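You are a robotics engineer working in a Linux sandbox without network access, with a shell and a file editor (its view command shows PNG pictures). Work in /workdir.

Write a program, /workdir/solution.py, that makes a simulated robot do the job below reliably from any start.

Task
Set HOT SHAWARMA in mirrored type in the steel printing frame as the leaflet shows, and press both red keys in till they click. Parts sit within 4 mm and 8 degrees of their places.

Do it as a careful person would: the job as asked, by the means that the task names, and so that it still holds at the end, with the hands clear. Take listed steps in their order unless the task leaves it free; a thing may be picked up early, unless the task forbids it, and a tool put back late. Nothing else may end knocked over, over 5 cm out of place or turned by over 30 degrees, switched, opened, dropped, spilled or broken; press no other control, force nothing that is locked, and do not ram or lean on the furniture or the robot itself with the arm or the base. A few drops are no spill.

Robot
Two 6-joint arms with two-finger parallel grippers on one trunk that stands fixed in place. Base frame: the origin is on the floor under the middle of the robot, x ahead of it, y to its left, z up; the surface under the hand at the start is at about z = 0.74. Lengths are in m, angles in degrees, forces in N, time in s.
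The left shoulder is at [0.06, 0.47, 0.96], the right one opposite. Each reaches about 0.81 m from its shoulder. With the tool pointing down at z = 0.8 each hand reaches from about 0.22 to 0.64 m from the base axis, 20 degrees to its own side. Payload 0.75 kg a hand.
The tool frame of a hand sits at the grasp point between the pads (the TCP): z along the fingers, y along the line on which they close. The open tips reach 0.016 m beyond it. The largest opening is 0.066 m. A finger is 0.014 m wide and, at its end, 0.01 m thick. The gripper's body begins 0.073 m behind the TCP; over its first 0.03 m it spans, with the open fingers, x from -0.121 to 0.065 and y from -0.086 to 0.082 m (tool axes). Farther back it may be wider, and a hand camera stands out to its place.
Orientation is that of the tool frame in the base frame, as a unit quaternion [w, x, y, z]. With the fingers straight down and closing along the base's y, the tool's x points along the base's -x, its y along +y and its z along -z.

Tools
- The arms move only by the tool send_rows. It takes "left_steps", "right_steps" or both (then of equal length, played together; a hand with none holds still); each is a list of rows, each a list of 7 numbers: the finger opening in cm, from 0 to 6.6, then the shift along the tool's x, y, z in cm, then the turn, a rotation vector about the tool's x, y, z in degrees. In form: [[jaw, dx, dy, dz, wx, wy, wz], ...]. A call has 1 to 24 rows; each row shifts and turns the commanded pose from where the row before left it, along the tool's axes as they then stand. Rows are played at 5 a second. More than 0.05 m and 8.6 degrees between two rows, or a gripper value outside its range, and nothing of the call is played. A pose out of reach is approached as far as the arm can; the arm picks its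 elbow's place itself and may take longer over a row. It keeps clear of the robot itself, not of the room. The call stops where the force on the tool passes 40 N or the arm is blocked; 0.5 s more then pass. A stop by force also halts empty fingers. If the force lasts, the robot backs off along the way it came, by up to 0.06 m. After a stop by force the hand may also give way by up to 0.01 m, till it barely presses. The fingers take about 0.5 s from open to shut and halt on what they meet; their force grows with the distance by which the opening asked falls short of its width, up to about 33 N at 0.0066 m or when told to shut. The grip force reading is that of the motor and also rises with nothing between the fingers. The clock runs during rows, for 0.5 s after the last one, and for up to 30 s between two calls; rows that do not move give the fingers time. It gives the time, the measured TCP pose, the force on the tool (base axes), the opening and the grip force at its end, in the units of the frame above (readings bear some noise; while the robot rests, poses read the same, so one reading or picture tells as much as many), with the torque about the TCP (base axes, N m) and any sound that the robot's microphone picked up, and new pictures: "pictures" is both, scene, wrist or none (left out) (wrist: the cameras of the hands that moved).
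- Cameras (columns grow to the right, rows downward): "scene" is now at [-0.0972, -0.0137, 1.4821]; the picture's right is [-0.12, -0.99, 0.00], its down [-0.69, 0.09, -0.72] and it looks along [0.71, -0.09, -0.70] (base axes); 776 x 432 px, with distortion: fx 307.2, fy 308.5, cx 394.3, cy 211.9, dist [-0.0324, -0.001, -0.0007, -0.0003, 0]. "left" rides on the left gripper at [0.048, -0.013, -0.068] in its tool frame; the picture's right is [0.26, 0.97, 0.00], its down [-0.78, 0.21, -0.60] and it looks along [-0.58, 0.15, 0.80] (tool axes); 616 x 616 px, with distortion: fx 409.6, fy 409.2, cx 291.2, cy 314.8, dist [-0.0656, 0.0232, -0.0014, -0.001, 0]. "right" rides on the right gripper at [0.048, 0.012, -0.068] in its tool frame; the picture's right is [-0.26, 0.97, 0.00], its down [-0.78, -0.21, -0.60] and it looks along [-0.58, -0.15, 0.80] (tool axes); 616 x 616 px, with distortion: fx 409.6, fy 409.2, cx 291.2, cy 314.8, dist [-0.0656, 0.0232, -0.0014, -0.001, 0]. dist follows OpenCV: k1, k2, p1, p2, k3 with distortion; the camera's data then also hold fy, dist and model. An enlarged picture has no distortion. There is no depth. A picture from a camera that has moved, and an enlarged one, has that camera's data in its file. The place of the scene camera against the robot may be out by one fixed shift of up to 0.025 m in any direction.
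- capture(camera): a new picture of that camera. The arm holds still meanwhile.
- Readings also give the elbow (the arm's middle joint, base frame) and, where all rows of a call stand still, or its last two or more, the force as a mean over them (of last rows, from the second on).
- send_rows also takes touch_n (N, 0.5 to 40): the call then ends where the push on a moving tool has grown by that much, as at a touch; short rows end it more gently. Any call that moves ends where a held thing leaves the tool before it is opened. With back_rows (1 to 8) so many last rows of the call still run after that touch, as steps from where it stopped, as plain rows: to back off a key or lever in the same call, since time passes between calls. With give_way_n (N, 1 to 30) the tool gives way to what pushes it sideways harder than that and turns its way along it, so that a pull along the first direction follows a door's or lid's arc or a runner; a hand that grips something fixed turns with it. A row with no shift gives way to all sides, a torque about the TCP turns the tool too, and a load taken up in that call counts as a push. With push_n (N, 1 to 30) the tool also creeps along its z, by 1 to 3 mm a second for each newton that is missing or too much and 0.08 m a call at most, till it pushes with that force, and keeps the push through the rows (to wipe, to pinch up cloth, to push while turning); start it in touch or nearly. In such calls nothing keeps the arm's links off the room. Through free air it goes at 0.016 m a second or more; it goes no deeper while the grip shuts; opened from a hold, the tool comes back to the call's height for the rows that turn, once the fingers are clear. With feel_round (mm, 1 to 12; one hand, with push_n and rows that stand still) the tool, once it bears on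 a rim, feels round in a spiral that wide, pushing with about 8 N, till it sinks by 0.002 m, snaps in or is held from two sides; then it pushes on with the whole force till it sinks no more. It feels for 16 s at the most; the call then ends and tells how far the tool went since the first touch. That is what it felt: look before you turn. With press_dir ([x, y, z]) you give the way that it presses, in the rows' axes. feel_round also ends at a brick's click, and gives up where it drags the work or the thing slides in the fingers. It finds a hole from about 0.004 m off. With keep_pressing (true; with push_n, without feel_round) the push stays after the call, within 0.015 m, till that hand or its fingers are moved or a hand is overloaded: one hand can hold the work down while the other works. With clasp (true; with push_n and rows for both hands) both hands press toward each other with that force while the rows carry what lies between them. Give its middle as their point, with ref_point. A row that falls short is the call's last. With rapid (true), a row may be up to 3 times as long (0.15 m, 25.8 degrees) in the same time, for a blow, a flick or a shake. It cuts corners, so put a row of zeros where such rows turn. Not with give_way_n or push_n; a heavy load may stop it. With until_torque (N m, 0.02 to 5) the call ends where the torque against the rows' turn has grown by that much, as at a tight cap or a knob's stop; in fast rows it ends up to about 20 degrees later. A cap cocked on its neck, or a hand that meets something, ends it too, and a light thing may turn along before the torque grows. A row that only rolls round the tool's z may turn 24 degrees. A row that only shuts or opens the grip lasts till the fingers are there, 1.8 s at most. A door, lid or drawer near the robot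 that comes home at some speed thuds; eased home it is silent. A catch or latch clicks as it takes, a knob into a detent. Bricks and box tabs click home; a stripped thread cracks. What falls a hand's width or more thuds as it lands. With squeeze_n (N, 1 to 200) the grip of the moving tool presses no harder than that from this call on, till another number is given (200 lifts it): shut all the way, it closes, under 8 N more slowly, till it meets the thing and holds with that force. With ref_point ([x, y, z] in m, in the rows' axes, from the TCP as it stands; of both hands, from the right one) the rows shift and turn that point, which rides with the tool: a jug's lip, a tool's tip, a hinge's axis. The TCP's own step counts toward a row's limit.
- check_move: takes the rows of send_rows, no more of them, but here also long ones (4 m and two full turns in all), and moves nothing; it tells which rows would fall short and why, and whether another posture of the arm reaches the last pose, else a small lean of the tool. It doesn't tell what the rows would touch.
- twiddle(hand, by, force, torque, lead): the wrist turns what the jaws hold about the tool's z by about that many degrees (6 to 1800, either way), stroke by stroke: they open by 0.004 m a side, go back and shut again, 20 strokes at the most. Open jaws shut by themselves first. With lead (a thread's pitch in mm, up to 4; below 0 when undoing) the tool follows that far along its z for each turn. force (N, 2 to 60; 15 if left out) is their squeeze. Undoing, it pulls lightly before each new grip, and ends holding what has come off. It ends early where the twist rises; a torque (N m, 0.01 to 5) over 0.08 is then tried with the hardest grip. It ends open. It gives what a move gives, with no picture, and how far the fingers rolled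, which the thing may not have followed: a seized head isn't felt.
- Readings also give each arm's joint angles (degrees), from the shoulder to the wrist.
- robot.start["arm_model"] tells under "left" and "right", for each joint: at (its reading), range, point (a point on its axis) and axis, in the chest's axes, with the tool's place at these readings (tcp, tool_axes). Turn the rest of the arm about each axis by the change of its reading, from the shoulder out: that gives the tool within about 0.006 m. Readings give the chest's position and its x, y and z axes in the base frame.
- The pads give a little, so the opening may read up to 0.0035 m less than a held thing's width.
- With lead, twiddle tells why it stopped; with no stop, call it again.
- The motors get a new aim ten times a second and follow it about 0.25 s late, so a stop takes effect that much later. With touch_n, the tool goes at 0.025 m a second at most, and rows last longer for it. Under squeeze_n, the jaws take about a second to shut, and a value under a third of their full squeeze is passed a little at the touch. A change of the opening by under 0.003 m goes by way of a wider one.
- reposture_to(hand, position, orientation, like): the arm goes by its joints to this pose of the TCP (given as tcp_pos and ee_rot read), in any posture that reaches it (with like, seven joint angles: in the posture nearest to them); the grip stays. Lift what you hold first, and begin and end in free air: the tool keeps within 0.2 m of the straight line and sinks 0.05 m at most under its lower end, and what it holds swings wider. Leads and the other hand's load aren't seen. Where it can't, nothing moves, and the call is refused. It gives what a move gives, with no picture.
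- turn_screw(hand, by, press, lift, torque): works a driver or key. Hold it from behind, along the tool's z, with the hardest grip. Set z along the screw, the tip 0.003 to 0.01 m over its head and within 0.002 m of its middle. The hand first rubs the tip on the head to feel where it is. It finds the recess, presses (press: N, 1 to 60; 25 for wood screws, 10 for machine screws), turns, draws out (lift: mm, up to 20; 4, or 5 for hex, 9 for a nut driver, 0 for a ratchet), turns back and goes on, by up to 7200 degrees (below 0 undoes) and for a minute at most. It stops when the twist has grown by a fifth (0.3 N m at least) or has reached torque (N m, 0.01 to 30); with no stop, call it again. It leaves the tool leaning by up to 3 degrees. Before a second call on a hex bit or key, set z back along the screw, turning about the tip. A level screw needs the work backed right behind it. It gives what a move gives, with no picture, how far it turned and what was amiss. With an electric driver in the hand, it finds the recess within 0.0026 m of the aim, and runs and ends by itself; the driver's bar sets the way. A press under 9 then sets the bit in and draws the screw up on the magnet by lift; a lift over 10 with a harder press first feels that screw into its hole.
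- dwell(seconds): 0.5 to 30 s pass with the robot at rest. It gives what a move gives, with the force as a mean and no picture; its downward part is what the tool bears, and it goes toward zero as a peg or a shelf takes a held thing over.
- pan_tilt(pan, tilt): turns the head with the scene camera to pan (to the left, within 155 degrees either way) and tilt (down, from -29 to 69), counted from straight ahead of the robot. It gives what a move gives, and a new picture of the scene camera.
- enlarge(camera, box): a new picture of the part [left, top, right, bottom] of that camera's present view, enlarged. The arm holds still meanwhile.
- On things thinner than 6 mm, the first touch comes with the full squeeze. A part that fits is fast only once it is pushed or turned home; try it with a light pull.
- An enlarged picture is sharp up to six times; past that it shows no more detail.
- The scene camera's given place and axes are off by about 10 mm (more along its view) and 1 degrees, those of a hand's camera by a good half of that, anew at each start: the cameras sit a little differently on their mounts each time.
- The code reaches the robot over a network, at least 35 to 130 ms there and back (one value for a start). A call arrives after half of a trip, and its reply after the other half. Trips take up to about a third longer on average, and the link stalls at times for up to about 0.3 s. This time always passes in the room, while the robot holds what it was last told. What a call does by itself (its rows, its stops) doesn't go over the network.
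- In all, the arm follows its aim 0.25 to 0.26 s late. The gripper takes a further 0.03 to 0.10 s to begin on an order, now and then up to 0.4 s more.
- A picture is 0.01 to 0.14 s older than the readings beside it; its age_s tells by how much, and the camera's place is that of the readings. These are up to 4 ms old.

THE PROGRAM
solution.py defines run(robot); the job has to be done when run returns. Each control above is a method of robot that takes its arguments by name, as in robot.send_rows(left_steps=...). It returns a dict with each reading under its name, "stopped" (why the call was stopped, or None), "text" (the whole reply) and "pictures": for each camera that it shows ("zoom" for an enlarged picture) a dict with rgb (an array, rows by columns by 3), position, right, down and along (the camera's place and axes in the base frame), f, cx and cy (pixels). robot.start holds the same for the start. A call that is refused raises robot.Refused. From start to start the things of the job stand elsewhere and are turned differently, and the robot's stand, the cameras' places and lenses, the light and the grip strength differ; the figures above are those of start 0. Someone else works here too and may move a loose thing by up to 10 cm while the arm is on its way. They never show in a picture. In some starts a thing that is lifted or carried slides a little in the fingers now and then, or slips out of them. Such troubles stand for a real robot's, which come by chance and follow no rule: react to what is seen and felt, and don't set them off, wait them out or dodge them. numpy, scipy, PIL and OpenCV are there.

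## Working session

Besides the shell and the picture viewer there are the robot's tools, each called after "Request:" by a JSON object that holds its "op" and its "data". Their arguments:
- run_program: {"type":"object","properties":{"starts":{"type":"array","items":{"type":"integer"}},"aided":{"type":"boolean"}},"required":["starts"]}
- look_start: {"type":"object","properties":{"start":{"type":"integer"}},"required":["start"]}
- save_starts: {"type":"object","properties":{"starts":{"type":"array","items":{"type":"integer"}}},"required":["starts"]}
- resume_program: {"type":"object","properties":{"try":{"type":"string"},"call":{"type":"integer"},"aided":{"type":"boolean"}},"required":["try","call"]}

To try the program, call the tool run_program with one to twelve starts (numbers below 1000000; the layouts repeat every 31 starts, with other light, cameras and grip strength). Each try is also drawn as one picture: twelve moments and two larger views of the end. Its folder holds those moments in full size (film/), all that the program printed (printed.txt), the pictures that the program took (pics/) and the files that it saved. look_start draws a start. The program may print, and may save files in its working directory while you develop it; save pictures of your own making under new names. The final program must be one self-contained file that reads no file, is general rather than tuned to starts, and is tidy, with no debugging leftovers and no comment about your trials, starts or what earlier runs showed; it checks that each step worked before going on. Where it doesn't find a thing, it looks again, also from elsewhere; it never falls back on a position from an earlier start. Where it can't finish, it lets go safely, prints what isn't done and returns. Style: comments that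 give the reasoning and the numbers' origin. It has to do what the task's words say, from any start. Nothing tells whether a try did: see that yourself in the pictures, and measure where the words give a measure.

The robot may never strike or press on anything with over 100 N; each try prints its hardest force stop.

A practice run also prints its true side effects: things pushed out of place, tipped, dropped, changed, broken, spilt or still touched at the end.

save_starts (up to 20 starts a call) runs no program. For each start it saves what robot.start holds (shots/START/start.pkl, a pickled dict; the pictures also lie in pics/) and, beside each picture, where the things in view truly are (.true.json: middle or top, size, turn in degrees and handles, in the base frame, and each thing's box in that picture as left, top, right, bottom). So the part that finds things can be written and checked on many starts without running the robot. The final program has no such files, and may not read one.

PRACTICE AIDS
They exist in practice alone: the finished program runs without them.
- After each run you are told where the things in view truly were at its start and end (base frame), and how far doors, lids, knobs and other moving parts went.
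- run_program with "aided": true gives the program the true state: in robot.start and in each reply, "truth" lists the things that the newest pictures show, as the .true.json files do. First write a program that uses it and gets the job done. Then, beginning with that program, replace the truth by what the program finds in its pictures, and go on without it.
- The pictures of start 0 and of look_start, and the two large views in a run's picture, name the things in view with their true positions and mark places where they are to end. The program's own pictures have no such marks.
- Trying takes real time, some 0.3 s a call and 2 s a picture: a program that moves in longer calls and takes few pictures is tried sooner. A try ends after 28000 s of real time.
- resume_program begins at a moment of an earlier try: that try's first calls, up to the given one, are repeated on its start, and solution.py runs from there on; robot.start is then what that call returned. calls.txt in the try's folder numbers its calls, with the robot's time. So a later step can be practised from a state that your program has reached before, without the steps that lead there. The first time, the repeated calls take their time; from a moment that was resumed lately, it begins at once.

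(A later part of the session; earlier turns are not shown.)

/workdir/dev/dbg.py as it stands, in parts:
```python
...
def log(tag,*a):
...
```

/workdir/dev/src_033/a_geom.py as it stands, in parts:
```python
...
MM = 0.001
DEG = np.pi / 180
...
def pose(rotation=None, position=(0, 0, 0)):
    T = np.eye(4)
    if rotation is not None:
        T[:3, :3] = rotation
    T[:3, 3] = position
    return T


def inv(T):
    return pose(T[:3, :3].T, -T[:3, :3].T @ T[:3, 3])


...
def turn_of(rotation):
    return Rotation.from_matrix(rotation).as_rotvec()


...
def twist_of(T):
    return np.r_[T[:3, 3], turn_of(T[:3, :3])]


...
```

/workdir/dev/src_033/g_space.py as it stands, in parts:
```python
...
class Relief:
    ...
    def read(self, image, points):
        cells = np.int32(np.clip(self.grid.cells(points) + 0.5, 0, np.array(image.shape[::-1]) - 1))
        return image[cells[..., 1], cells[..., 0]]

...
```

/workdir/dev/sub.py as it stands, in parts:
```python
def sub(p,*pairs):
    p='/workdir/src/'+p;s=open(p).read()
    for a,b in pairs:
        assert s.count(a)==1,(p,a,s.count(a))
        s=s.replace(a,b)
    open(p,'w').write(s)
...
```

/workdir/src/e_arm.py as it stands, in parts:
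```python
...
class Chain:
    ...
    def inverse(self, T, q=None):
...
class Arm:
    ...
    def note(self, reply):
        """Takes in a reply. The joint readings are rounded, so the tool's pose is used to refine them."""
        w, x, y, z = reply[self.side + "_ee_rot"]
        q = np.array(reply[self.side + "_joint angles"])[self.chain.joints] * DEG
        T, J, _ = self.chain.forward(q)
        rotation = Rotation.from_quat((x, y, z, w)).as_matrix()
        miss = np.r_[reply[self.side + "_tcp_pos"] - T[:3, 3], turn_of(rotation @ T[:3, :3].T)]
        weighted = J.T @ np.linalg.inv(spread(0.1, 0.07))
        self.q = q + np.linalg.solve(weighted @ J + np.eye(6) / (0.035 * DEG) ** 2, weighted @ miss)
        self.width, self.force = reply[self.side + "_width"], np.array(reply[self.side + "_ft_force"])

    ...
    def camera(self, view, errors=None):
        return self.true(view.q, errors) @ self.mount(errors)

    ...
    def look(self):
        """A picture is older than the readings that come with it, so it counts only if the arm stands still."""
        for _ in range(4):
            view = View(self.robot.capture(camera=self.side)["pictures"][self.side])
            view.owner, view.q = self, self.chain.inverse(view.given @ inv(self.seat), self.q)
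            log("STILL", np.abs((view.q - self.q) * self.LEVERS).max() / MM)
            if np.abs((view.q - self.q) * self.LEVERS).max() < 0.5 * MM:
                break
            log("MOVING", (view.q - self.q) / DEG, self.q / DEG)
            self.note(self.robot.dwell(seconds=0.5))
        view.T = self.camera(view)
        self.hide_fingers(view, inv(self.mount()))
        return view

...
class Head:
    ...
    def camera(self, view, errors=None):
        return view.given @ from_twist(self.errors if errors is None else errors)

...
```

```bash
cd /workdir && export PYTHONPATH=dev:$PYTHONPATH && python3 - <<'E'
from sub import sub
sub('e_arm.py',('''            view.owner, view.q = self, self.chain.inverse(view.given @ inv(self.seat), self.q)
            log("STILL", np.abs((view.q - self.q) * self.LEVERS).max() / MM)
            if np.abs((view.q - self.q) * self.LEVERS).max() < 0.5 * MM:
                break
            log("MOVING", (view.q - self.q) / DEG, self.q / DEG)
            self.note(self.robot.dwell(seconds=0.5))
        view.T = self.camera(view)
''','''            drift = twist_of(inv(self.read @ self.seat) @ view.given)
            log("STILL", np.linalg.norm(drift[:3]) / MM, np.linalg.norm(drift[3:]) / DEG)
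            if np.linalg.norm(drift[:3]) < 1 * MM and np.linalg.norm(drift[3:]) < 0.4 * DEG:
                break
            log("MOVING", self.q / DEG)
            self.note(self.robot.dwell(seconds=0.5))
        view.owner, view.q = self, self.chain.inverse(view.given @ inv(self.seat), self.q)
        view.T = self.camera(view)
'''),
('''        rotation = Rotation.from_quat((x, y, z, w)).as_matrix()
        miss = np.r_[reply[self.side + "_tcp_pos"] - T[:3, 3], turn_of(rotation @ T[:3, :3].T)]
''','''        self.read = pose(Rotation.from_quat((x, y, z, w)).as_matrix(), reply[self.side + "_tcp_pos"])
        miss = np.r_[self.read[:3, 3] - T[:3, 3], turn_of(self.read[:3, :3] @ T[:3, :3].T)]
'''))
E
dev/mk.sh dev/x8.py; cat src/a_geom.py src/b_model.py; cat dev/dbg.py
```

```text
"""Sets HOT SHAWARMA in mirrored type in the printing frame, and locks both lines with the red keys.

The slots leave 0.6 mm of play, while the arms are soft and read their poses degrees amiss. So:

1. The scene camera finds the frame and the parts, and each hand looks at the blocks from eight
   postures. One fit over all these pictures tells where the fingers and cameras truly are.
2. The parts go in in the leaflet's order: the bar, the upper line, the lower line, the keys. Each is
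   looked at again just before it is gripped, and in the fingers. One that no hand can both take
   and set is first put down where it can be gripped better.
3. A part is rolled into its slot and feels for the walls; a picture then shows whether it sits.
4. Each key is pressed till its click is heard, and the whole forme gets a last look.

After any mishap the robot frees its hand, looks the table over anew and goes on from what it sees.
Lengths are in metres and angles in radians, unless MM or DEG or a comment says otherwise.
"""

import collections
import functools
import itertools
import re

import cv2
import numpy as np
from scipy.ndimage import gaussian_filter1d, map_coordinates
from scipy.spatial.transform import Rotation

MM = 0.001
DEG = np.pi / 180
UP = np.array([0.0, 0.0, 1.0])


# ----------------------------------------------------------------------------
# Rigid motions. A pose is a 4x4 matrix; a twist is (shift, rotation vector).
# ----------------------------------------------------------------------------

def pose(rotation=None, position=(0, 0, 0)):
    T = np.eye(4)
    if rotation is not None:
        T[:3, :3] = rotation
    T[:3, 3] = position
    return T


def inv(T):
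    return pose(T[:3, :3].T, -T[:3, :3].T @ T[:3, 3])


def apply(T, points):
    return np.asarray(points) @ T[:3, :3].T + T[:3, 3]


def turn(vector):
    return cv2.Rodrigues(np.array(vector, float))[0]


def turn_of(rotation):
    return Rotation.from_matrix(rotation).as_rotvec()


def from_twist(twist):
    return pose(turn(twist[3:]), twist[:3])


def twist_of(T):
    return np.r_[T[:3, 3], turn_of(T[:3, :3])]


def shift(x=0.0, y=0.0, z=0.0):
    return pose(None, (x, y, z))


def spin(x=0.0, y=0.0, z=0.0):
    return pose(turn((x, y, z)))


def yaw_of(T):
    return np.arctan2(T[1, 0], T[0, 0])


def wrap(angle, period=2 * np.pi):
    return (angle + period / 2) % period - period / 2


def adjoint(T):
    """Carries a twist from T's own axes into those that T is given in."""
    R = T[:3, :3]
    return np.block([[R, np.cross(T[:3, 3], R, axisb=0, axisc=0)], [np.zeros((3, 3)), R]])


def spread(shifts, turns):
    """Covariance of a twist from its standard deviations in mm and degrees."""
    return np.diag(np.r_[np.ones(3) * shifts * MM, np.ones(3) * turns * DEG] ** 2)


def box_corners(low, high, count=2):
    """A box's corners, or a lattice of so many points each way."""
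    return np.array(list(itertools.product(*np.linspace(low, high, count).T)))


# ----------------------------------------------------------------------------
# The parts, as measured in enlarged pictures. Each has its origin in the middle
# of its underside, x along the line of type and y towards the letter's head.
# ----------------------------------------------------------------------------

TABLE = 0.74
DEPTH = 30 * MM          # every block and key, across the line
SHOULDER = 21 * MM       # height of the wooden body
FACE = 23 * MM           # height of the raised letter
FRAME_HALF = np.array([103.2, 53.2]) * MM
BED_HALF = np.array([89.2, 39.2]) * MM
RIM = 18 * MM
BED = 6 * MM
NOTCH_HALF = np.array([97.2, 8.6]) * MM
LINE_Y = 23.6 * MM       # half the bar, 0.6 mm of play, half a block
MARK_X, MARK_HALF = -96.3 * MM, np.array([4.0, 11.0]) * MM   # red marks at the key end


def both_sides(half):
    return half + [(-x, y) for x, y in half[::-1]]


def both_ends(half):
    return half + [(-x, -y) for x, y in half]


def spit_outline():
    """A 53 mm rod with seven slices of meat, 5 mm apart, that grow towards +x."""
    top = [(-26.3, 0.8)]
    for i in range(7):
        x, y = -13.75 + 5 * i, 4 + 4 * i / 3
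        top += [(x - 1.65, 0.8), (x - 1.65, y), (x + 1.65, y), (x + 1.65, 0.8)]
    top.append((26.3, 0.8))
    return top + [(x, -y) for x, y in top[::-1]]


# Width in mm, then the outline of the mirrored letter and those of its holes.
# N and E are spare type: they are known only so as not to be taken for others.
TYPE = {
    "H": (18, both_sides([(4.4, 1.7), (4.4, 13), (7.8, 13), (7.8, -13), (4.4, -13), (4.4, -1.7)])),
    "O": (19, both_sides([(4.5, 13), (8.3, 9.2), (8.3, -9.2), (4.5, -13)]),
          both_sides([(3.1, 9.6), (4.9, 7.8), (4.9, -7.8), (3.1, -9.6)])),
    "T": (15, both_sides([(6.3, 13), (6.3, 9.6), (1.7, 9.6), (1.7, -13)])),
    "S": (16, both_ends([(-6.8, 5.5), (-6.8, 9.1), (-2.9, 13), (2.9, 13), (6.8, 9.1), (6.8, 2.1),
                         (3, -1.7), (-1.5, -1.7), (-3.4, -3.6), (-3.4, -7.7), (-1.5, -9.6),
                         (1.5, -9.6), (3.4, -7.7), (3.4, -5.5)])),
    "A": (20, both_sides([(2.9, 13), (8.5, -13), (5.1, -13), (3.7, -6.8)]),
          [(0, 8.6), (2.9, -3.5), (-2.9, -3.5)]),
    "W": (27, both_sides([(1.8, 8.3), (5.1, -5.8), (8.4, 13), (12, 13), (7.4, -13), (3, -13), (0.1, -0.2)])),
    "R": (17, [(7.3, 13), (7.3, -13), (3.9, -13), (3.9, -1.8), (1, -1.8), (-3.5, -13), (-7.3, -13),
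               (-3.1, -1.8), (-7.3, 2.1), (-7.3, 9.2), (-3.5, 13)],
          [(3.9, 9.6), (3.9, 1.6), (-2.1, 1.6), (-3.9, 3.4), (-3.9, 7.8), (-2.1, 9.6)]),
    "M": (24, both_sides([(0.1, -2.2), (6.2, 13), (10.8, 13), (10.8, -13), (7.4, -13), (7.4, 5.8), (1.6, -7.4)])),
    "N": (21, both_ends([(-9.3, 13), (-5.9, 13), (-5.9, -6.2), (5.6, 13), (9.3, 13)])),
    "E": (14, [(-5.8, 13), (5.8, 13), (5.8, 9.6), (-2.4, 9.6), (-2.4, 1.7), (4, 1.7), (4, -1.7),
               (-2.4, -1.7), (-2.4, -9.6), (5.8, -9.6), (5.8, -13), (-5.8, -13)]),
    "spit": (55, spit_outline()),
}
SIZE = {name: np.array([spec[0] * MM, DEPTH, SHOULDER]) for name, spec in TYPE.items()}
SIZE.update(key=np.array([14, 30, 20]) * MM, bar=np.array([193, 16, 12]) * MM,
            frame=np.r_[2 * FRAME_HALF, RIM])
SAME_BOTH_WAYS = {"H", "O", "S", "N", "key", "bar"}


def corners(name, margin=0.0):
    w, d, h = SIZE[name]
    top = FACE if name in TYPE else h
    return box_corners((-w / 2 - margin, -d / 2 - margin, 0), (w / 2 + margin, d / 2 + margin, top + margin))


BARE, GREY, WOOD, RED, YELLOW = range(5)    # colours: of the table, of steel and ink, and of the parts


def boxes(name):
    """A part as boxes: lowest corner, highest corner and colour."""
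    if name != "frame":
        return [(*corners(name)[[0, -1]], {"key": RED, "bar": YELLOW}.get(name, WOOD))]
    (x, y), (u, v), (a, b) = FRAME_HALF, BED_HALF, MARK_HALF
    steel = [((-x, -y, 0), (x, y, BED)), ((-x, -y, 0), (x, -v, RIM)), ((-x, v, 0), (x, y, RIM)),
             ((-x, -y, 0), (-u, y, RIM)), ((u, -y, 0), (x, y, RIM))]
    marks = [((MARK_X - a, line - b, RIM), (MARK_X + a, line + b, RIM + 0.2 * MM), RED) for line in (-LINE_Y, LINE_Y)]
    return [(*box, GREY) for box in steel] + marks


class Edges:
    """Sample points on the edges that a part shows to a camera. Across each, in the
    direction `out`, one colour channel of the picture is expected to fall."""

    def __init__(self, gap, least=0):
        self.gap, self.least, self.rows = gap, least, []

    def add(self, a, b, out, channel):
        self.rows.append((*a, *b, *out, CHANNELS.index(channel), self.gap))

    def add_box(self, size, eye, outline, crease=None, bevel=0.0):
        """A box's outline against the background, and the creases round its top.
        Rounded edges show inside the sharp ones, by `bevel` on the slant."""
        half, middle = size / 2 - bevel / 2, size[2] / 2 * UP
        axes = np.eye(3)
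        for i, j in ((0, 1), (0, 2), (1, 2)):
            for si, sj in itertools.product((-1, 1), repeat=2):
                ni, nj, along = si * axes[i], sj * axes[j], axes[3 - i - j] * half
                centre = middle + (ni + nj) * half
                seen_i, seen_j = (eye - centre) @ ni > 0, (eye - centre) @ nj > 0
                if seen_i != seen_j:
                    self.add(centre - along, centre + along, nj if seen_i else ni, outline)
                elif seen_i and seen_j and nj[2] > 0 and crease:
                    self.add(centre - along, centre + along, ni, crease)

    def array(self):
        """A row for each sample: its place, the edge's direction, `out` and the channel."""
        rows = np.array(self.rows, float).reshape(-1, 11)
        run = rows[:, 3:6] - rows[:, :3]
        length = np.linalg.norm(run, axis=1)
        counts = np.int32(np.maximum(np.round(length / rows[:, 10]), self.least))
        i = np.repeat(np.arange(len(rows)), counts)
        share = (np.arange(len(i)) - (np.cumsum(counts) - counts)[i] + 1) / (counts[i] + 1)
        return np.c_[rows[i, :3] + share[:, None] * run[i], run[i] / length[i, None], rows[i, 6:10]]


@functools.cache
def letter_edges(name):
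    edges = Edges(1.6 * MM)
    for k, outline in enumerate(TYPE[name][1:]):
        points = np.array(outline, float) * MM
        clockwise = cv2.contourArea(np.float32(outline), True) < 0
        for a, b in zip(points, np.roll(points, -1, axis=0)):
            into_ink = np.array([b[1] - a[1], a[0] - b[0], 0]) * (1 if clockwise == (k == 0) else -1)
            edges.add((*a, FACE), (*b, FACE), into_ink / np.linalg.norm(into_ink), "ink")
    return edges.array()


def part_edges(name, eye, face=False):
    """Edges of a part seen from `eye` (in the part's axes). Of a block in its line only the `face` shows."""
    edges = Edges(4 * MM, 14) if name == "bar" else Edges(1.6 * MM)    # the bar's short ends count like its sides
    if name not in TYPE:
        edges.add_box(SIZE[name], eye, "red" if name == "key" else "yellow", bevel=(0.6 if name == "key" else 0.2) * MM)
    elif not face:
        edges.add_box(SIZE[name], eye, "wood", "bright")
    if name not in TYPE or eye[2] < FACE:
        return edges.array()
    # The letter's flanks are dark too, so a flank that faces the eye ends at its foot.
    letter = letter_edges(name).copy()
    letter[((eye - letter[:, :3]) * letter[:, 6:9]).sum(1) < 0, 2] = SHOULDER
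    return np.vstack([edges.array(), letter])


def model(name, face=False):
    return lambda eye: part_edges(name, eye, face)


def frame_edges(eye):
    edges = Edges(3.5 * MM)
    bevel = 0.3 * MM    # the rounded edges show this far inside the sharp ones
    outer, inner = FRAME_HALF - bevel, BED_HALF + bevel
    for i, s in itertools.product((0, 1), (-1, 1)):
        out, along, top = s * np.eye(3)[i], np.eye(3)[1 - i], RIM * UP
        # The walls mirror the table darkly, and make an edge where enough of them is in view.
        middle, half = out * outer[i] + top, along * outer[1 - i]
        edges.add(middle - half, middle + half, out, "bright" if eye @ out - outer[i] > 0.12 * eye[2] else "steel")
        if inner[i] - eye @ out > 0.12 * eye[2]:
            middle, notch = out * inner[i] + top, along * (NOTCH_HALF[1] + bevel) * (i == 0)
            for t in (-1, 1):
                edges.add(middle + t * notch, middle + t * along * inner[1 - i], -out, "bright")
    edges.gap = 2 * MM
    ring = np.array([(1, 1), (1, -1), (-1, -1), (-1, 1), (1, 1)])
    for y in (-LINE_Y, LINE_Y):
        for p, q in zip(ring, ring[1:]):
            edges.add((*(p * MARK_HALF + (MARK_X, y)), RIM), (*(q * MARK_HALF + (MARK_X, y)), RIM),
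                      (*(p + q) / 2, 0), "red")
    return edges.array()


def forme_edges(parts, eye):
    """Edges of the frame with these parts (name, pose) in it: what they leave in sight of it, and their faces."""
    edges, faces = frame_edges(eye), []
    for name, T in parts:
        points, near = apply(inv(T), edges[:, :3]), apply(inv(T), eye)
        entries = (corners(name, 1 * MM)[[0, -1], None] - points) / (near - points + 1e-9)
        edges = edges[np.maximum(entries.min(0).max(1), 0) > entries.max(0).min(1)]
        if name in TYPE and near[2] - FACE > 0.7 * np.hypot(*near[:2]):    # seen flatly, a letter is all flanks
            face = part_edges(name, near, face=True)[::4]
            face = face[np.abs(face[:, 3]) > 0.5] if name == "spit" else face    # one slice looks like the next
            R = T[:3, :3]
            faces.append(np.c_[apply(T, face[:, :3]), face[:, 3:6] @ R.T, face[:, 6:9] @ R.T, face[:, 9]])
    return np.vstack([edges, *faces])


# Felt against a wall, a finger ends in a square block, 14 mm wide and 9.5 mm thick,
# 16 mm beyond the TCP. To the camera it tapers, to an edge 4.4 mm nearer the camera's side.
TIP = np.array([-0.5, 0, 16]) * MM
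PAD_HALF, PAD_THICK = 7.2 * MM, 9.5 * MM


def finger_outline(side, opening, back):
    """A finger's outline as the hand's camera sees it, to `back` behind the tip (tool's axes)."""
    tip = TIP + np.array([(9.4, 1.2, 0), (9.4, -0.25, 0), (-0.6, -0.25, 0)]) * MM
    points = np.vstack([tip[0] + back * np.array([0.24, 0.32, -1]), tip, tip[2] + back * np.array([-0.3, 0.073, -1])])
    return (points + (0, opening / 2, 0)) * (1, side, 1)


def finger_edges(opening):
    edges = Edges(1.2 * MM)
    for side in (-1, 1):
        a, b, c, d, e = finger_outline(side, opening, 20 * MM)
        for p, q, inward in ((a, b, (-1, -side, -0.5)), (c, d, (0, side, -1)), (d, e, (1, side, 0))):
            edges.add(p, q, inward, "bright")
    return edges.array()


import pickle,time,re
np.set_printoptions(suppress=True,linewidth=200,precision=1)
U=np.r_[[MM]*3,[DEG]*3]
PICS=[0];TRACE=[]
def _draw(im,view,name,T,col):
    E=(model(name) if isinstance(name,str) else name)(inv(T)[:3,3]);Q=apply(T,E[:,:3]);u=view.project(Q[Q[:,2]>.015]);u=u[view.inside(u)]
    for x in u: im[int(round(x[1])),int(round(x[0]))]=col
import builtins,io
def print(*a,**k):
    k.pop('flush',0)
    with open('log.txt','a') as f: builtins.print(*a,**k,file=f)
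def log(tag,*a):
    out=[]
    if tag=='+': TRACE.append(a[0]);return
    if tag=='steps': a=(*TRACE,*a);TRACE.clear()
    if tag=='stray':
        PICS[0]+=1;ims=[]
        pickle.dump((a[2],a[3],[(t.name,t.T) for t in a[4]],np.packbits(a[5].solid),[(cv2.imencode('.png',v.rgb)[1],v.T,v.f,v.centre,v.dist,np.packbits(v.hidden)) for v in a[0]]),open('s%03d.pkl'%PICS[0],'wb'))
        for v in a[0]:
            im=v.rgb.copy()
            if a[1]: _draw(im,v,a[1].name,inv(v.T)@a[1].T,(0,255,255))
            ims.append(cv2.copyMakeBorder(im,0,776-im.shape[0],0,776-im.shape[1],0)[:616])
        cv2.imwrite('s%03d.jpg'%PICS[0],np.hstack([ims[0]]+[i[:,:616] for i in ims[1:]])[...,::-1],[1,92]);print('stray #%d'%PICS[0],bool(a[1]));return
    if a and isinstance(a[0],View):
        v=a[0]
        if not hasattr(v,'n'): PICS[0]+=1;v.n=PICS[0];v.im=v.rgb.copy()
        out.append('#%d'%v.n)
        if len(a)>=5:
            name,T,fit,T0=a[1:5];_draw(v.im,v,name,inv(v.T)@T,(0,255,255));name=name if isinstance(name,str) else name.__closure__[1].cell_contents if hasattr(name,'__closure__') else 'f';pickle.dump((tag,name,T,T0,fit.share,v.T,v.given,np.packbits(v.hidden),v.n),open('fits.pkl','ab'))
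            out+=[name,'%.2f/%d'%(fit.share,fit.count),twist_of(inv(T0)@T)/U];a=a[5:]
        else: a=a[1:]
        cv2.imwrite('v%03d.jpg'%v.n,v.im[...,::-1],[1,92])
    for x in a:
        if isinstance(x,dict):
            m=[l for l in x['text'].split('\n') if re.search('sound|heard|click|thud|short',l,re.I)]
            if m: out.append(m)
        elif x is not None: out.append('%.1f'%x if isinstance(x,float) else x)
    if tag or out: print(tag,*out,flush=True)
def calls(robot):
    class W:
        n=0
        def __getattr__(s,k):
            x=getattr(robot,k)
            if k in('start','Refused'): return x
            def f(**kw):
                W.n+=1;return x(**kw)
            return f
    return W()
def save(job,name):
    r=job.robot
    for o in (job,job.head,*job.arms): o.robot=None
    w=job.head.whole;job.head.whole=None
    def enc(o): return o
    d=dict(arms=[(a.errors,a.seat,a.lead,a.q,a.opening,a.width,a.chain.__dict__) for a in job.arms],head=job.head.errors,things=[(t.name,t.T) for t in job.things],frame=job.frame.T,solid=np.packbits(job.space.solid),tall=np.packbits(job.space.tall),parts=[p.part for p in job.places],busy=job.busy and job.busy.side,whole=dict(rgb=w.rgb[:,:,:]*0+100,f=w.f[0],fy=w.f[1],cx=w.centre[0],cy=w.centre[1],dist=w.dist,right=w.given[:3,0],down=w.given[:3,1],along=w.given[:3,2],position=w.given[:3,3]))
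    import zlib
    open(name+'.st','wb').write(zlib.compress(pickle.dumps(d)))
    job.head.whole=w
    for o in (job,job.head,*job.arms): o.robot=r
    print('saved',name,'call',type(r).n)
def restore(robot,blob):
    import zlib,base64
    d=pickle.loads(zlib.decompress(base64.b64decode(blob)))
    job=Job.__new__(Job);job.robot=robot;job.arms=[]
    for side,(e,seat,lead,q,o,w,ch) in zip(('right','left'),d['arms']):
        a=Arm.__new__(Arm);a.robot,a.side,a.errors,a.seat,a.lead,a.q,a.opening,a.width=robot,side,e,seat,lead,q,o,w
        a.clicks=0;a.chain=Chain.__new__(Chain);a.chain.__dict__.update(dict(lengths=np.array([.3062,.3]),lowest=8.78*DEG));a.chain.__dict__.update(ch);job.arms.append(a)
    job.head=Head.__new__(Head);job.head.robot=robot;job.head.errors=d['head'];job.head.whole=View(d['whole'])
    job.places=leaflet()
    for p,x in zip(job.places,d['parts']): p.part=x
    job.things=[Thing(*t) for t in d['things']];job.frame=Thing('frame',d['frame']);job.space=Space()
    for k in('solid','tall'):
        x=getattr(job.space,k);x[:]=np.unpackbits(d[k])[:x.size].reshape(x.shape)
    job.calibrated=job.checked=True;job.quorum=6;job.spares=[];job.slipped=False;job.tried=[];job.doubted=[];job.faults=[];job.held=None;job.busy=next((a for a in job.arms if a.side==d['busy']),None)
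    return job

def tname(n):
    if n.startswith('letter'): return n.split()[1].upper()
    return {'steel printing frame':'frame','yellow spacing bar':'bar','spit picture block':'spit','red locking key':'key'}.get(n)
def judge(robot):
    r=robot.capture(camera='scene');t=r.get('truth')
    if not t: return
    t=t['things'] if isinstance(t,dict) else t
    P=[(tname(x['name']),shift(*x['centre'])@spin(z=x['yaw']*DEG)) for x in t]
    F=next(T for n,T in P if n=='frame')@shift(z=-.009);out=[]
    for p in leaflet():
        c=[inv(p.T)@inv(F)@T for n,T in P if n==p.name]
        if not c: out.append(p.name+' unseen');continue
        T=min(c,key=lambda T:np.linalg.norm(T[:2,3]));d=T[:3,3]/MM-(0,0,{'bar':6,'key':10}.get(p.name,12));a=wrap(yaw_of(T),np.pi if p.name in SAME_BOTH_WAYS else 2*np.pi)/DEG
        if abs(d).max()>2 or abs(a)>3: out.append('%s %s %.0f'%(p.name,d.round(1),a))
    print('JUDGE',out)
```

Request:
{"op": "run_program", "data": {"starts": [49,79,80,110], "aided": true}}

```text
start 49: the program ran to its end; ended at 725 s after 504 calls; force stops 0; side effects: none; picture: runs/038_start49/film.png
truly, at the start (base frame, m): steel printing frame middle [0.302, -0.109, 0.749], turned -86.0 degrees; yellow spacing bar middle [0.331, -0.347, 0.746], turned -15.0 degrees; spit picture block middle [0.464, -0.331, 0.752], turned 74.0 degrees; letter h block middle [0.539, 0.07, 0.752], turned 70.0 degrees; letter o block middle [0.478, -0.016, 0.752], turned -71.0 degrees; letter t block middle [0.26, -0.271, 0.752], turned 102.0 degrees; spit picture block middle [0.499, -0.107, 0.752], turned -113.0 degrees; letter s block middle [0.387, -0.248, 0.752], turned 143.0 degrees; letter h block middle [0.455, 0.07, 0.752], turned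 -18.0 degrees; letter a block middle [0.397, -0.165, 0.752], turned 113.0 degrees; letter w block middle [0.427, -0.107, 0.752], turned 93.0 degrees; letter a block middle [0.603, -0.114, 0.752], turned 13.0 degrees; letter r block middle [0.555, -0.141, 0.752], turned 167.0 degrees; letter m block middle [0.395, -0.016, 0.752], turned 6.0 degrees; letter a block middle [0.243, 0.037, 0.752], turned 12.0 degrees; red locking key middle [0.332, 0.12, 0.75], turned 104.0 degrees
truly, at the end (base frame, m): steel printing frame middle [0.302, -0.109, 0.749], turned -86.0 degrees; yellow spacing bar middle [0.302, -0.11, 0.752], turned 94.0 degrees; spit picture block middle [0.329, -0.169, 0.758], turned 94.0 degrees; letter h block middle [0.282, -0.175, 0.758], turned -86.0 degrees; letter o block middle [0.326, -0.114, 0.758], turned 94.0 degrees; letter t block middle [0.325, -0.097, 0.758], turned -86.0 degrees; spit picture block middle [0.322, -0.062, 0.758], turned -86.0 degrees; letter s block middle [0.284, -0.192, 0.758], turned -86.0 degrees; letter h block middle [0.327, -0.133, 0.758], turned -86.0 degrees; letter a block middle [0.282, -0.156, 0.758], turned -86.0 degrees; letter w block middle [0.28, -0.132, 0.758], turned -86.0 degrees; letter a block middle [0.274, -0.048, 0.758], turned -86.0 degrees; letter r block middle [0.277, -0.091, 0.758], turned -86.0 degrees; letter m block middle [0.276, -0.07, 0.758], turned -86.0 degrees; letter a block middle [0.278, -0.109, 0.758], turned -86.0 degrees; red locking key middle [0.32, -0.026, 0.756], turned -86.0 degrees
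DONE [] []

start 79: the program ran to its end; ended at 672 s after 468 calls; force stops 0; side effects: none; picture: runs/038_start79/film.png
truly, at the start (base frame, m): steel printing frame middle [0.281, -0.137, 0.749], turned -94.0 degrees; yellow spacing bar middle [0.313, -0.296, 0.746], turned 5.0 degrees; spit picture block middle [0.505, -0.122, 0.752], turned -137.0 degrees; letter h block middle [0.527, -0.325, 0.752], turned -56.0 degrees; letter o block middle [0.443, -0.364, 0.752], turned -82.0 degrees; letter t block middle [0.478, -0.305, 0.752], turned -81.0 degrees; spit picture block middle [0.505, 0.002, 0.752], turned 127.0 degrees; letter s block middle [0.44, -0.138, 0.752], turned 2.0 degrees; letter h block middle [0.394, 0.012, 0.752], turned 34.0 degrees; letter a block middle [0.625, -0.207, 0.752], turned 71.0 degrees; letter w block middle [0.565, -0.202, 0.752], turned -150.0 degrees; letter a block middle [0.592, -0.482, 0.752], turned 167.0 degrees; letter r block middle [0.403, -0.065, 0.752], turned 49.0 degrees; letter m block middle [0.61, 0.016, 0.752], turned 162.0 degrees; letter a block middle [0.59, 0.111, 0.752], turned -81.0 degrees; red locking key middle [0.267, 0.034, 0.75], turned 58.0 degrees
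truly, at the end (base frame, m): steel printing frame middle [0.281, -0.137, 0.749], turned -94.0 degrees; yellow spacing bar middle [0.282, -0.138, 0.752], turned 86.0 degrees; spit picture block middle [0.3, -0.2, 0.758], turned 86.0 degrees; letter h block middle [0.303, -0.164, 0.758], turned 86.0 degrees; letter o block middle [0.304, -0.145, 0.758], turned 86.0 degrees; letter t block middle [0.305, -0.128, 0.758], turned -94.0 degrees; spit picture block middle [0.308, -0.093, 0.758], turned -94.0 degrees; letter s block middle [0.252, -0.216, 0.758], turned 86.0 degrees; letter h block middle [0.254, -0.199, 0.758], turned 86.0 degrees; letter a block middle [0.258, -0.134, 0.758], turned -94.0 degrees; letter w block middle [0.256, -0.157, 0.758], turned -94.0 degrees; letter a block middle [0.254, -0.18, 0.758], turned -94.0 degrees; letter r block middle [0.259, -0.115, 0.758], turned -94.0 degrees; letter m block middle [0.262, -0.095, 0.758], turned -94.0 degrees; letter a block middle [0.263, -0.073, 0.758], turned -94.0 degrees; red locking key middle [0.311, -0.058, 0.756], turned 85.0 degrees
DONE [] []

start 80: the program ran to its end; ended at 667 s after 489 calls; force stops 0; side effects: none; picture: runs/038_start80/film.png
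truly, at the start (base frame, m): steel printing frame middle [0.302, -0.109, 0.749], turned -86.0 degrees; yellow spacing bar middle [0.33, -0.347, 0.746], turned -15.0 degrees; spit picture block middle [0.464, -0.332, 0.752], turned 74.0 degrees; letter h block middle [0.539, 0.069, 0.752], turned 70.0 degrees; letter o block middle [0.478, -0.016, 0.752], turned -71.0 degrees; letter t block middle [0.26, -0.272, 0.752], turned 102.0 degrees; spit picture block middle [0.499, -0.107, 0.752], turned -113.0 degrees; letter s block middle [0.387, -0.248, 0.752], turned 143.0 degrees; letter h block middle [0.455, 0.07, 0.752], turned -18.0 degrees; letter a block middle [0.397, -0.165, 0.752], turned 113.0 degrees; letter w block middle [0.427, -0.107, 0.752], turned 93.0 degrees; letter a block middle [0.602, -0.114, 0.752], turned 13.0 degrees; letter r block middle [0.555, -0.141, 0.752], turned 167.0 degrees; letter m block middle [0.395, -0.016, 0.752], turned 6.0 degrees; letter a block middle [0.243, 0.037, 0.752], turned 12.0 degrees; red locking key middle [0.332, 0.119, 0.75], turned 104.0 degrees
truly, at the end (base frame, m): steel printing frame middle [0.302, -0.11, 0.749], turned -86.0 degrees; yellow spacing bar middle [0.302, -0.109, 0.752], turned 94.0 degrees; spit picture block middle [0.329, -0.169, 0.758], turned 94.0 degrees; letter h block middle [0.282, -0.175, 0.758], turned -86.0 degrees; letter o block middle [0.326, -0.114, 0.758], turned -86.0 degrees; letter t block middle [0.324, -0.097, 0.758], turned -86.0 degrees; spit picture block middle [0.322, -0.062, 0.758], turned -86.0 degrees; letter s block middle [0.283, -0.192, 0.758], turned -86.0 degrees; letter h block middle [0.327, -0.133, 0.758], turned 94.0 degrees; letter a block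 middle [0.281, -0.156, 0.758], turned -86.0 degrees; letter w block middle [0.279, -0.133, 0.758], turned -86.0 degrees; letter a block middle [0.274, -0.048, 0.758], turned -86.0 degrees; letter r block middle [0.277, -0.091, 0.758], turned -86.0 degrees; letter m block middle [0.275, -0.07, 0.758], turned -86.0 degrees; letter a block middle [0.278, -0.109, 0.758], turned -86.0 degrees; red locking key middle [0.32, -0.026, 0.756], turned -86.0 degrees
DONE [] []

start 110: the program ran to its end; ended at 717 s after 527 calls; force stops 0; side effects: none; picture: runs/038_start110/film.png
truly, at the start (base frame, m): steel printing frame middle [0.281, -0.137, 0.749], turned -94.0 degrees; yellow spacing bar middle [0.313, -0.296, 0.746], turned 5.0 degrees; spit picture block middle [0.505, -0.122, 0.752], turned -137.0 degrees; letter h block middle [0.527, -0.325, 0.752], turned -56.0 degrees; letter o block middle [0.443, -0.364, 0.752], turned -82.0 degrees; letter t block middle [0.478, -0.305, 0.752], turned -81.0 degrees; spit picture block middle [0.505, 0.002, 0.752], turned 127.0 degrees; letter s block middle [0.44, -0.138, 0.752], turned 2.0 degrees; letter h block middle [0.394, 0.012, 0.752], turned 34.0 degrees; letter a block middle [0.625, -0.207, 0.752], turned 71.0 degrees; letter w block middle [0.565, -0.202, 0.752], turned -150.0 degrees; letter a block middle [0.592, -0.482, 0.752], turned 167.0 degrees; letter r block middle [0.403, -0.065, 0.752], turned 49.0 degrees; letter m block middle [0.61, 0.016, 0.752], turned 162.0 degrees; letter a block middle [0.59, 0.111, 0.752], turned -81.0 degrees; red locking key middle [0.267, 0.034, 0.75], turned 58.0 degrees
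truly, at the end (base frame, m): steel printing frame middle [0.281, -0.137, 0.749], turned -94.0 degrees; yellow spacing bar middle [0.282, -0.137, 0.752], turned 86.0 degrees; spit picture block middle [0.3, -0.2, 0.758], turned 86.0 degrees; letter h block middle [0.303, -0.164, 0.758], turned 86.0 degrees; letter o block middle [0.304, -0.145, 0.758], turned 86.0 degrees; letter t block middle [0.306, -0.128, 0.758], turned -94.0 degrees; spit picture block middle [0.308, -0.093, 0.758], turned -94.0 degrees; letter s block middle [0.252, -0.216, 0.758], turned 86.0 degrees; letter h block middle [0.253, -0.2, 0.758], turned 86.0 degrees; letter a block middle [0.258, -0.134, 0.758], turned -94.0 degrees; letter w block middle [0.257, -0.157, 0.758], turned -94.0 degrees; letter a block middle [0.255, -0.181, 0.758], turned -94.0 degrees; letter r block middle [0.259, -0.115, 0.758], turned -94.0 degrees; letter m block middle [0.261, -0.094, 0.758], turned -94.0 degrees; letter a block middle [0.263, -0.072, 0.758], turned -94.0 degrees; red locking key middle [0.311, -0.058, 0.756], turned 86.0 degrees
DONE [] []
```

```bash
cd /workdir; for d in runs/038_*; do echo == $d; grep -E "STILL" $d/log.txt | awk '{print $2}' | sort -n | awk '{a[NR]=$1} END{print NR, a[1], a[int(NR/2)], a[int(NR*.9)], a[NR]}'; grep -E "STILL" $d/log.txt | awk '{print $3}' | sort -n | awk '{a[NR]=$1} END{print NR, a[1], a[int(NR/2)], a[int(NR*.9)], a[NR]}'; grep -c MOVING $d/log.txt; grep -E "agree|JUDGE|TROUBLE|Trouble|survey|STOP|time|stray|fetch|nudge|vacate" $d/log.txt | cut -c1-200; done
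```

```text
== runs/038_start110
76 0.1 0.7 0.9 1.3
76 0.0 0.1 0.2 0.4
6
survey [ 264.5 -138.4  740. ] AAAEHHMNORSTWbkkss
survey [ 266.9 -141.5  740. ] AAAEHHMNORSTWbkkss
agree [1, 1, 1, 1, 1, 1, 2, 1]
agree [1, 1, 1, 1, 1, 2, 1, 1]
survey [ 288.4 -141.8  740. ] AAAEHHMNORSTWbkkss
Trouble: a key does not click
TROUBLE [270. -62. 812.]
survey [ 287.5 -146.4  740. ] EN
Trouble: a key does not click
TROUBLE [274.4 -64.2 812. ]
survey [ 287.8 -146.8  740. ] EN
time 864.2989332675934
JUDGE ['key [-1.1 48.   0. ] 0']
== runs/038_start49
82 0.2 0.7 1.1 3.1
82 0.0 0.1 0.2 0.4
14
survey [ 297.6 -120.4  740. ] AAAEHHMNORSTWbkkss
survey [ 299.  -118.6  740. ] AAAEHHMNORSTWbkkss
agree [1, 2, 2, 2, 5, 1, 2, 2]
agree [1, 1, 1, 3, 1, 1, 5, 1]
survey [ 306.8 -113.9  740. ] AAAEHHMNORSTWbkkss
time 842.8622407913208
JUDGE ['key [-1.7 47.3  0. ] 0']
== runs/038_start79
77 0.1 0.6 0.9 4.4
77 0.1 0.2 0.3 0.7
7
survey [ 275.  -132.2  740. ] AAAEHHMNORSTWkkss
survey [ 275.  -134.6  740. ] AAAEHHMNORSTWbkkss
agree [1, 1, 1, 2, 1, 1, 4, 1]
agree [2, 1, 1, 2, 2, 1, 1, 1]
survey [ 289.6 -142.   740. ] AAAEHHMNORSTWbkkss
time 786.8680624961853
JUDGE ['key [-1.1 48.   0. ] -1']
== runs/038_start80
75 0.1 0.5 0.8 1.7
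75 0.0 0.1 0.2 0.2
5
survey [ 322.3 -108.8  740. ] AAAEHHMNORSTWbkkss
survey [ 322.4 -107.7  740. ] AAAEHHMNORSTWbkkss
agree [1, 1, 3, 1, 1, 1, 2, 1]
agree [1, 1, 1, 1, 1, 1, 1, 2]
survey [ 309.3 -112.   740. ] AAAEHHMNORSTWbkkss
STOP stopped in row 2 (right hand): the held thing left the tool; the commanded pose is now the measured one [-0.1  0.   0.7] 24 0.0
Trouble: stopped in row 2 (right hand): the held thing left the tool; the commanded pose is now the measured one
TROUBLE [ 266.4 -275.7  807.4]
survey [ 309.2 -112.   740. ] AAAEHMNRSTWkks
time 787.9989745616913
JUDGE ['key [-2.7  0.2  0. ] 0', 'key [-2.7 47.4  0. ] 0']
```

```bash
cd /workdir && grep -vE "STILL|MOVING" runs/038_start110/log.txt | tail -60 | cut -c1-220
```

```text
TROUBLE [270. -62. 812.]
frame #59 f 0.63/502 [ 5.5 -4.3  0.5  0.   0.  -2.8]
survey [ 287.5 -146.4  740. ] EN
frame #60 f 0.64/510 [ 0.  -0.1  0.5  0.  -0.  -0.1]
placed #60 spit 0.93/190 [ 4.2 -0.1  0.2  0.2  0.1 -0.1]
placed #60 H 0.99/80 [-5.   0.1 -0.2 -0.3  0.5  0. ]
placed #60 O 0.90/84 [-5.1 -0.1 -0.3 -0.6  0.5  0.1]
placed #60 T 0.90/48 [-5.2  0.   0.  -0.   0.4 -0. ]
placed #60 spit 0.95/190 [-5.7 -0.1  0.2 -0.2  0.2  0.1]
placed #60 S 0.96/72 [ 4.3 -0.3  0.1  0.1 -0.4  0. ]
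placed #60 H 0.97/80 [ 4.4 -0.4  0.1 -0.  -0.6 -0.2]
placed #60 A 0.95/75 [-4.5  0.4  0.1  0.1  0.4  0. ]
placed #60 W 0.97/104 [-4.4  0.2  0.2 -0.2  0.   0. ]
placed #60 A 0.92/75 [-4.6  0.4  0.  -0.2  0.2  0. ]
placed #60 R 0.96/82 [-4.8  0.4  0.1  0.3  0.2  0.3]
placed #60 M 0.97/106 [-4.9  0.2 -0.  -0.1  0.4 -0. ]
placed #60 A 0.96/75 [-5.   0.7  0.4 -0.2  0.  -0. ]
frame #61 f 0.51/255 [ 2.1  1.7 -0.6 -0.3 -0.2  0.1]
press left 0 -1 [-2.  -1.9  3.6] [-1.7  4.4  0.8] 0
press left 0 2 [-2.  -2.   3.6] [-1.6  3.8  7.8] 0
press left 0 5 [-1.9 -1.9  3.6] [-2.7  3.4 10.4] 0
press left 0 9 [-1.8 -2.   3.5] [-3.4  6.9 18.7] 0
press left 0 14 [-1.7 -2.   3.5] [-5.  10.5 22.4] 0
Trouble: a key does not click
TROUBLE [274.4 -64.2 812. ]
frame #62 f 0.64/510 [ 6.2 -3.6 -0.1 -0.1 -0.2  1. ]
survey [ 287.8 -146.8  740. ] EN
frame #63 f 0.64/510 [-0.1 -0.3  0.4  0.  -0.   0.1]
placed #63 spit 0.94/190 [ 4.3 -0.   0.2  0.4  0.1 -0.1]
placed #63 H 0.99/80 [-5.2  0.1 -0.2 -0.3  0.6 -0. ]
placed #63 O 0.95/84 [-5.2 -0.1 -0.3 -0.5  0.5  0. ]
placed #63 T 0.92/48 [-5.3  0.   0.  -0.   0.3 -0.3]
placed #63 spit 0.95/190 [-5.8 -0.1  0.2 -0.2  0.1  0. ]
placed #63 S 0.96/72 [ 4.5 -0.3  0.1  0.1 -0.4  0.1]
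placed #63 H 0.96/80 [ 4.5 -0.4  0.1  0.  -0.6 -0.2]
placed #63 A 0.93/75 [-4.6  0.4  0.1  0.1  0.5  0. ]
placed #63 W 0.91/104 [-4.6  0.3  0.2  0.2  0.1  0. ]
placed #63 A 0.91/75 [-4.8  0.4  0.  -0.2  0.3 -0. ]
placed #63 R 0.96/82 [-4.9  0.4  0.   0.2  0.2  0.2]
placed #63 M 0.96/106 [-5.1  0.2  0.  -0.1  0.3 -0.1]
placed #63 A 0.93/75 [-5.1  0.7  0.3 -0.2  0.1 -0. ]
frame #64 f 0.68/212 [-0.1  0.1  0.  -0.3 -0.2 -0. ]
press right 1 -1 [-0.6  0.8  1.3] [-1.6 -1.9  5.8] 2
frame #65 f 0.58/510 [ 0.2 -0.2  0.5  0.  -0.   0. ]
placed #65 spit 0.93/190 [ 4.5 -0.1  0.2  0.3  0.1 -0. ]
placed #65 H 0.99/80 [-5.2  0.1 -0.2 -0.3  0.5  0.1]
placed #65 O 0.90/84 [-5.3 -0.  -0.3 -0.6  0.5  0.2]
placed #65 T 0.92/48 [-5.4  0.   0.  -0.1  0.4 -0.1]
placed #65 spit 0.94/190 [-5.9 -0.1  0.2 -0.3  0.1  0.1]
placed #65 S 0.96/72 [ 4.6 -0.3  0.1  0.1 -0.4  0.1]
placed #65 H 0.99/80 [ 4.7 -0.4  0.1 -0.1 -0.6 -0.1]
placed #65 A 0.95/75 [-4.7  0.4  0.   0.1  0.4  0.1]
placed #65 W 0.96/104 [-4.7  0.2  0.1 -0.2  0.   0.2]
placed #65 A 0.93/75 [-5.   0.3 -0.  -0.1  0.3  0. ]
placed #65 R 0.95/82 [-5.   0.2 -0.1  0.2  0.2  0.4]
placed #65 M 0.95/106 [-6.5 -0.  -0.2 -0.1  0.3  0.1]
placed #65 A 0.95/75 [-6.6  0.5  0.1 -0.2  0.1  0.1]
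saved end call 526
time 864.2989332675934
JUDGE ['key [-1.1 48.   0. ] 0']
```

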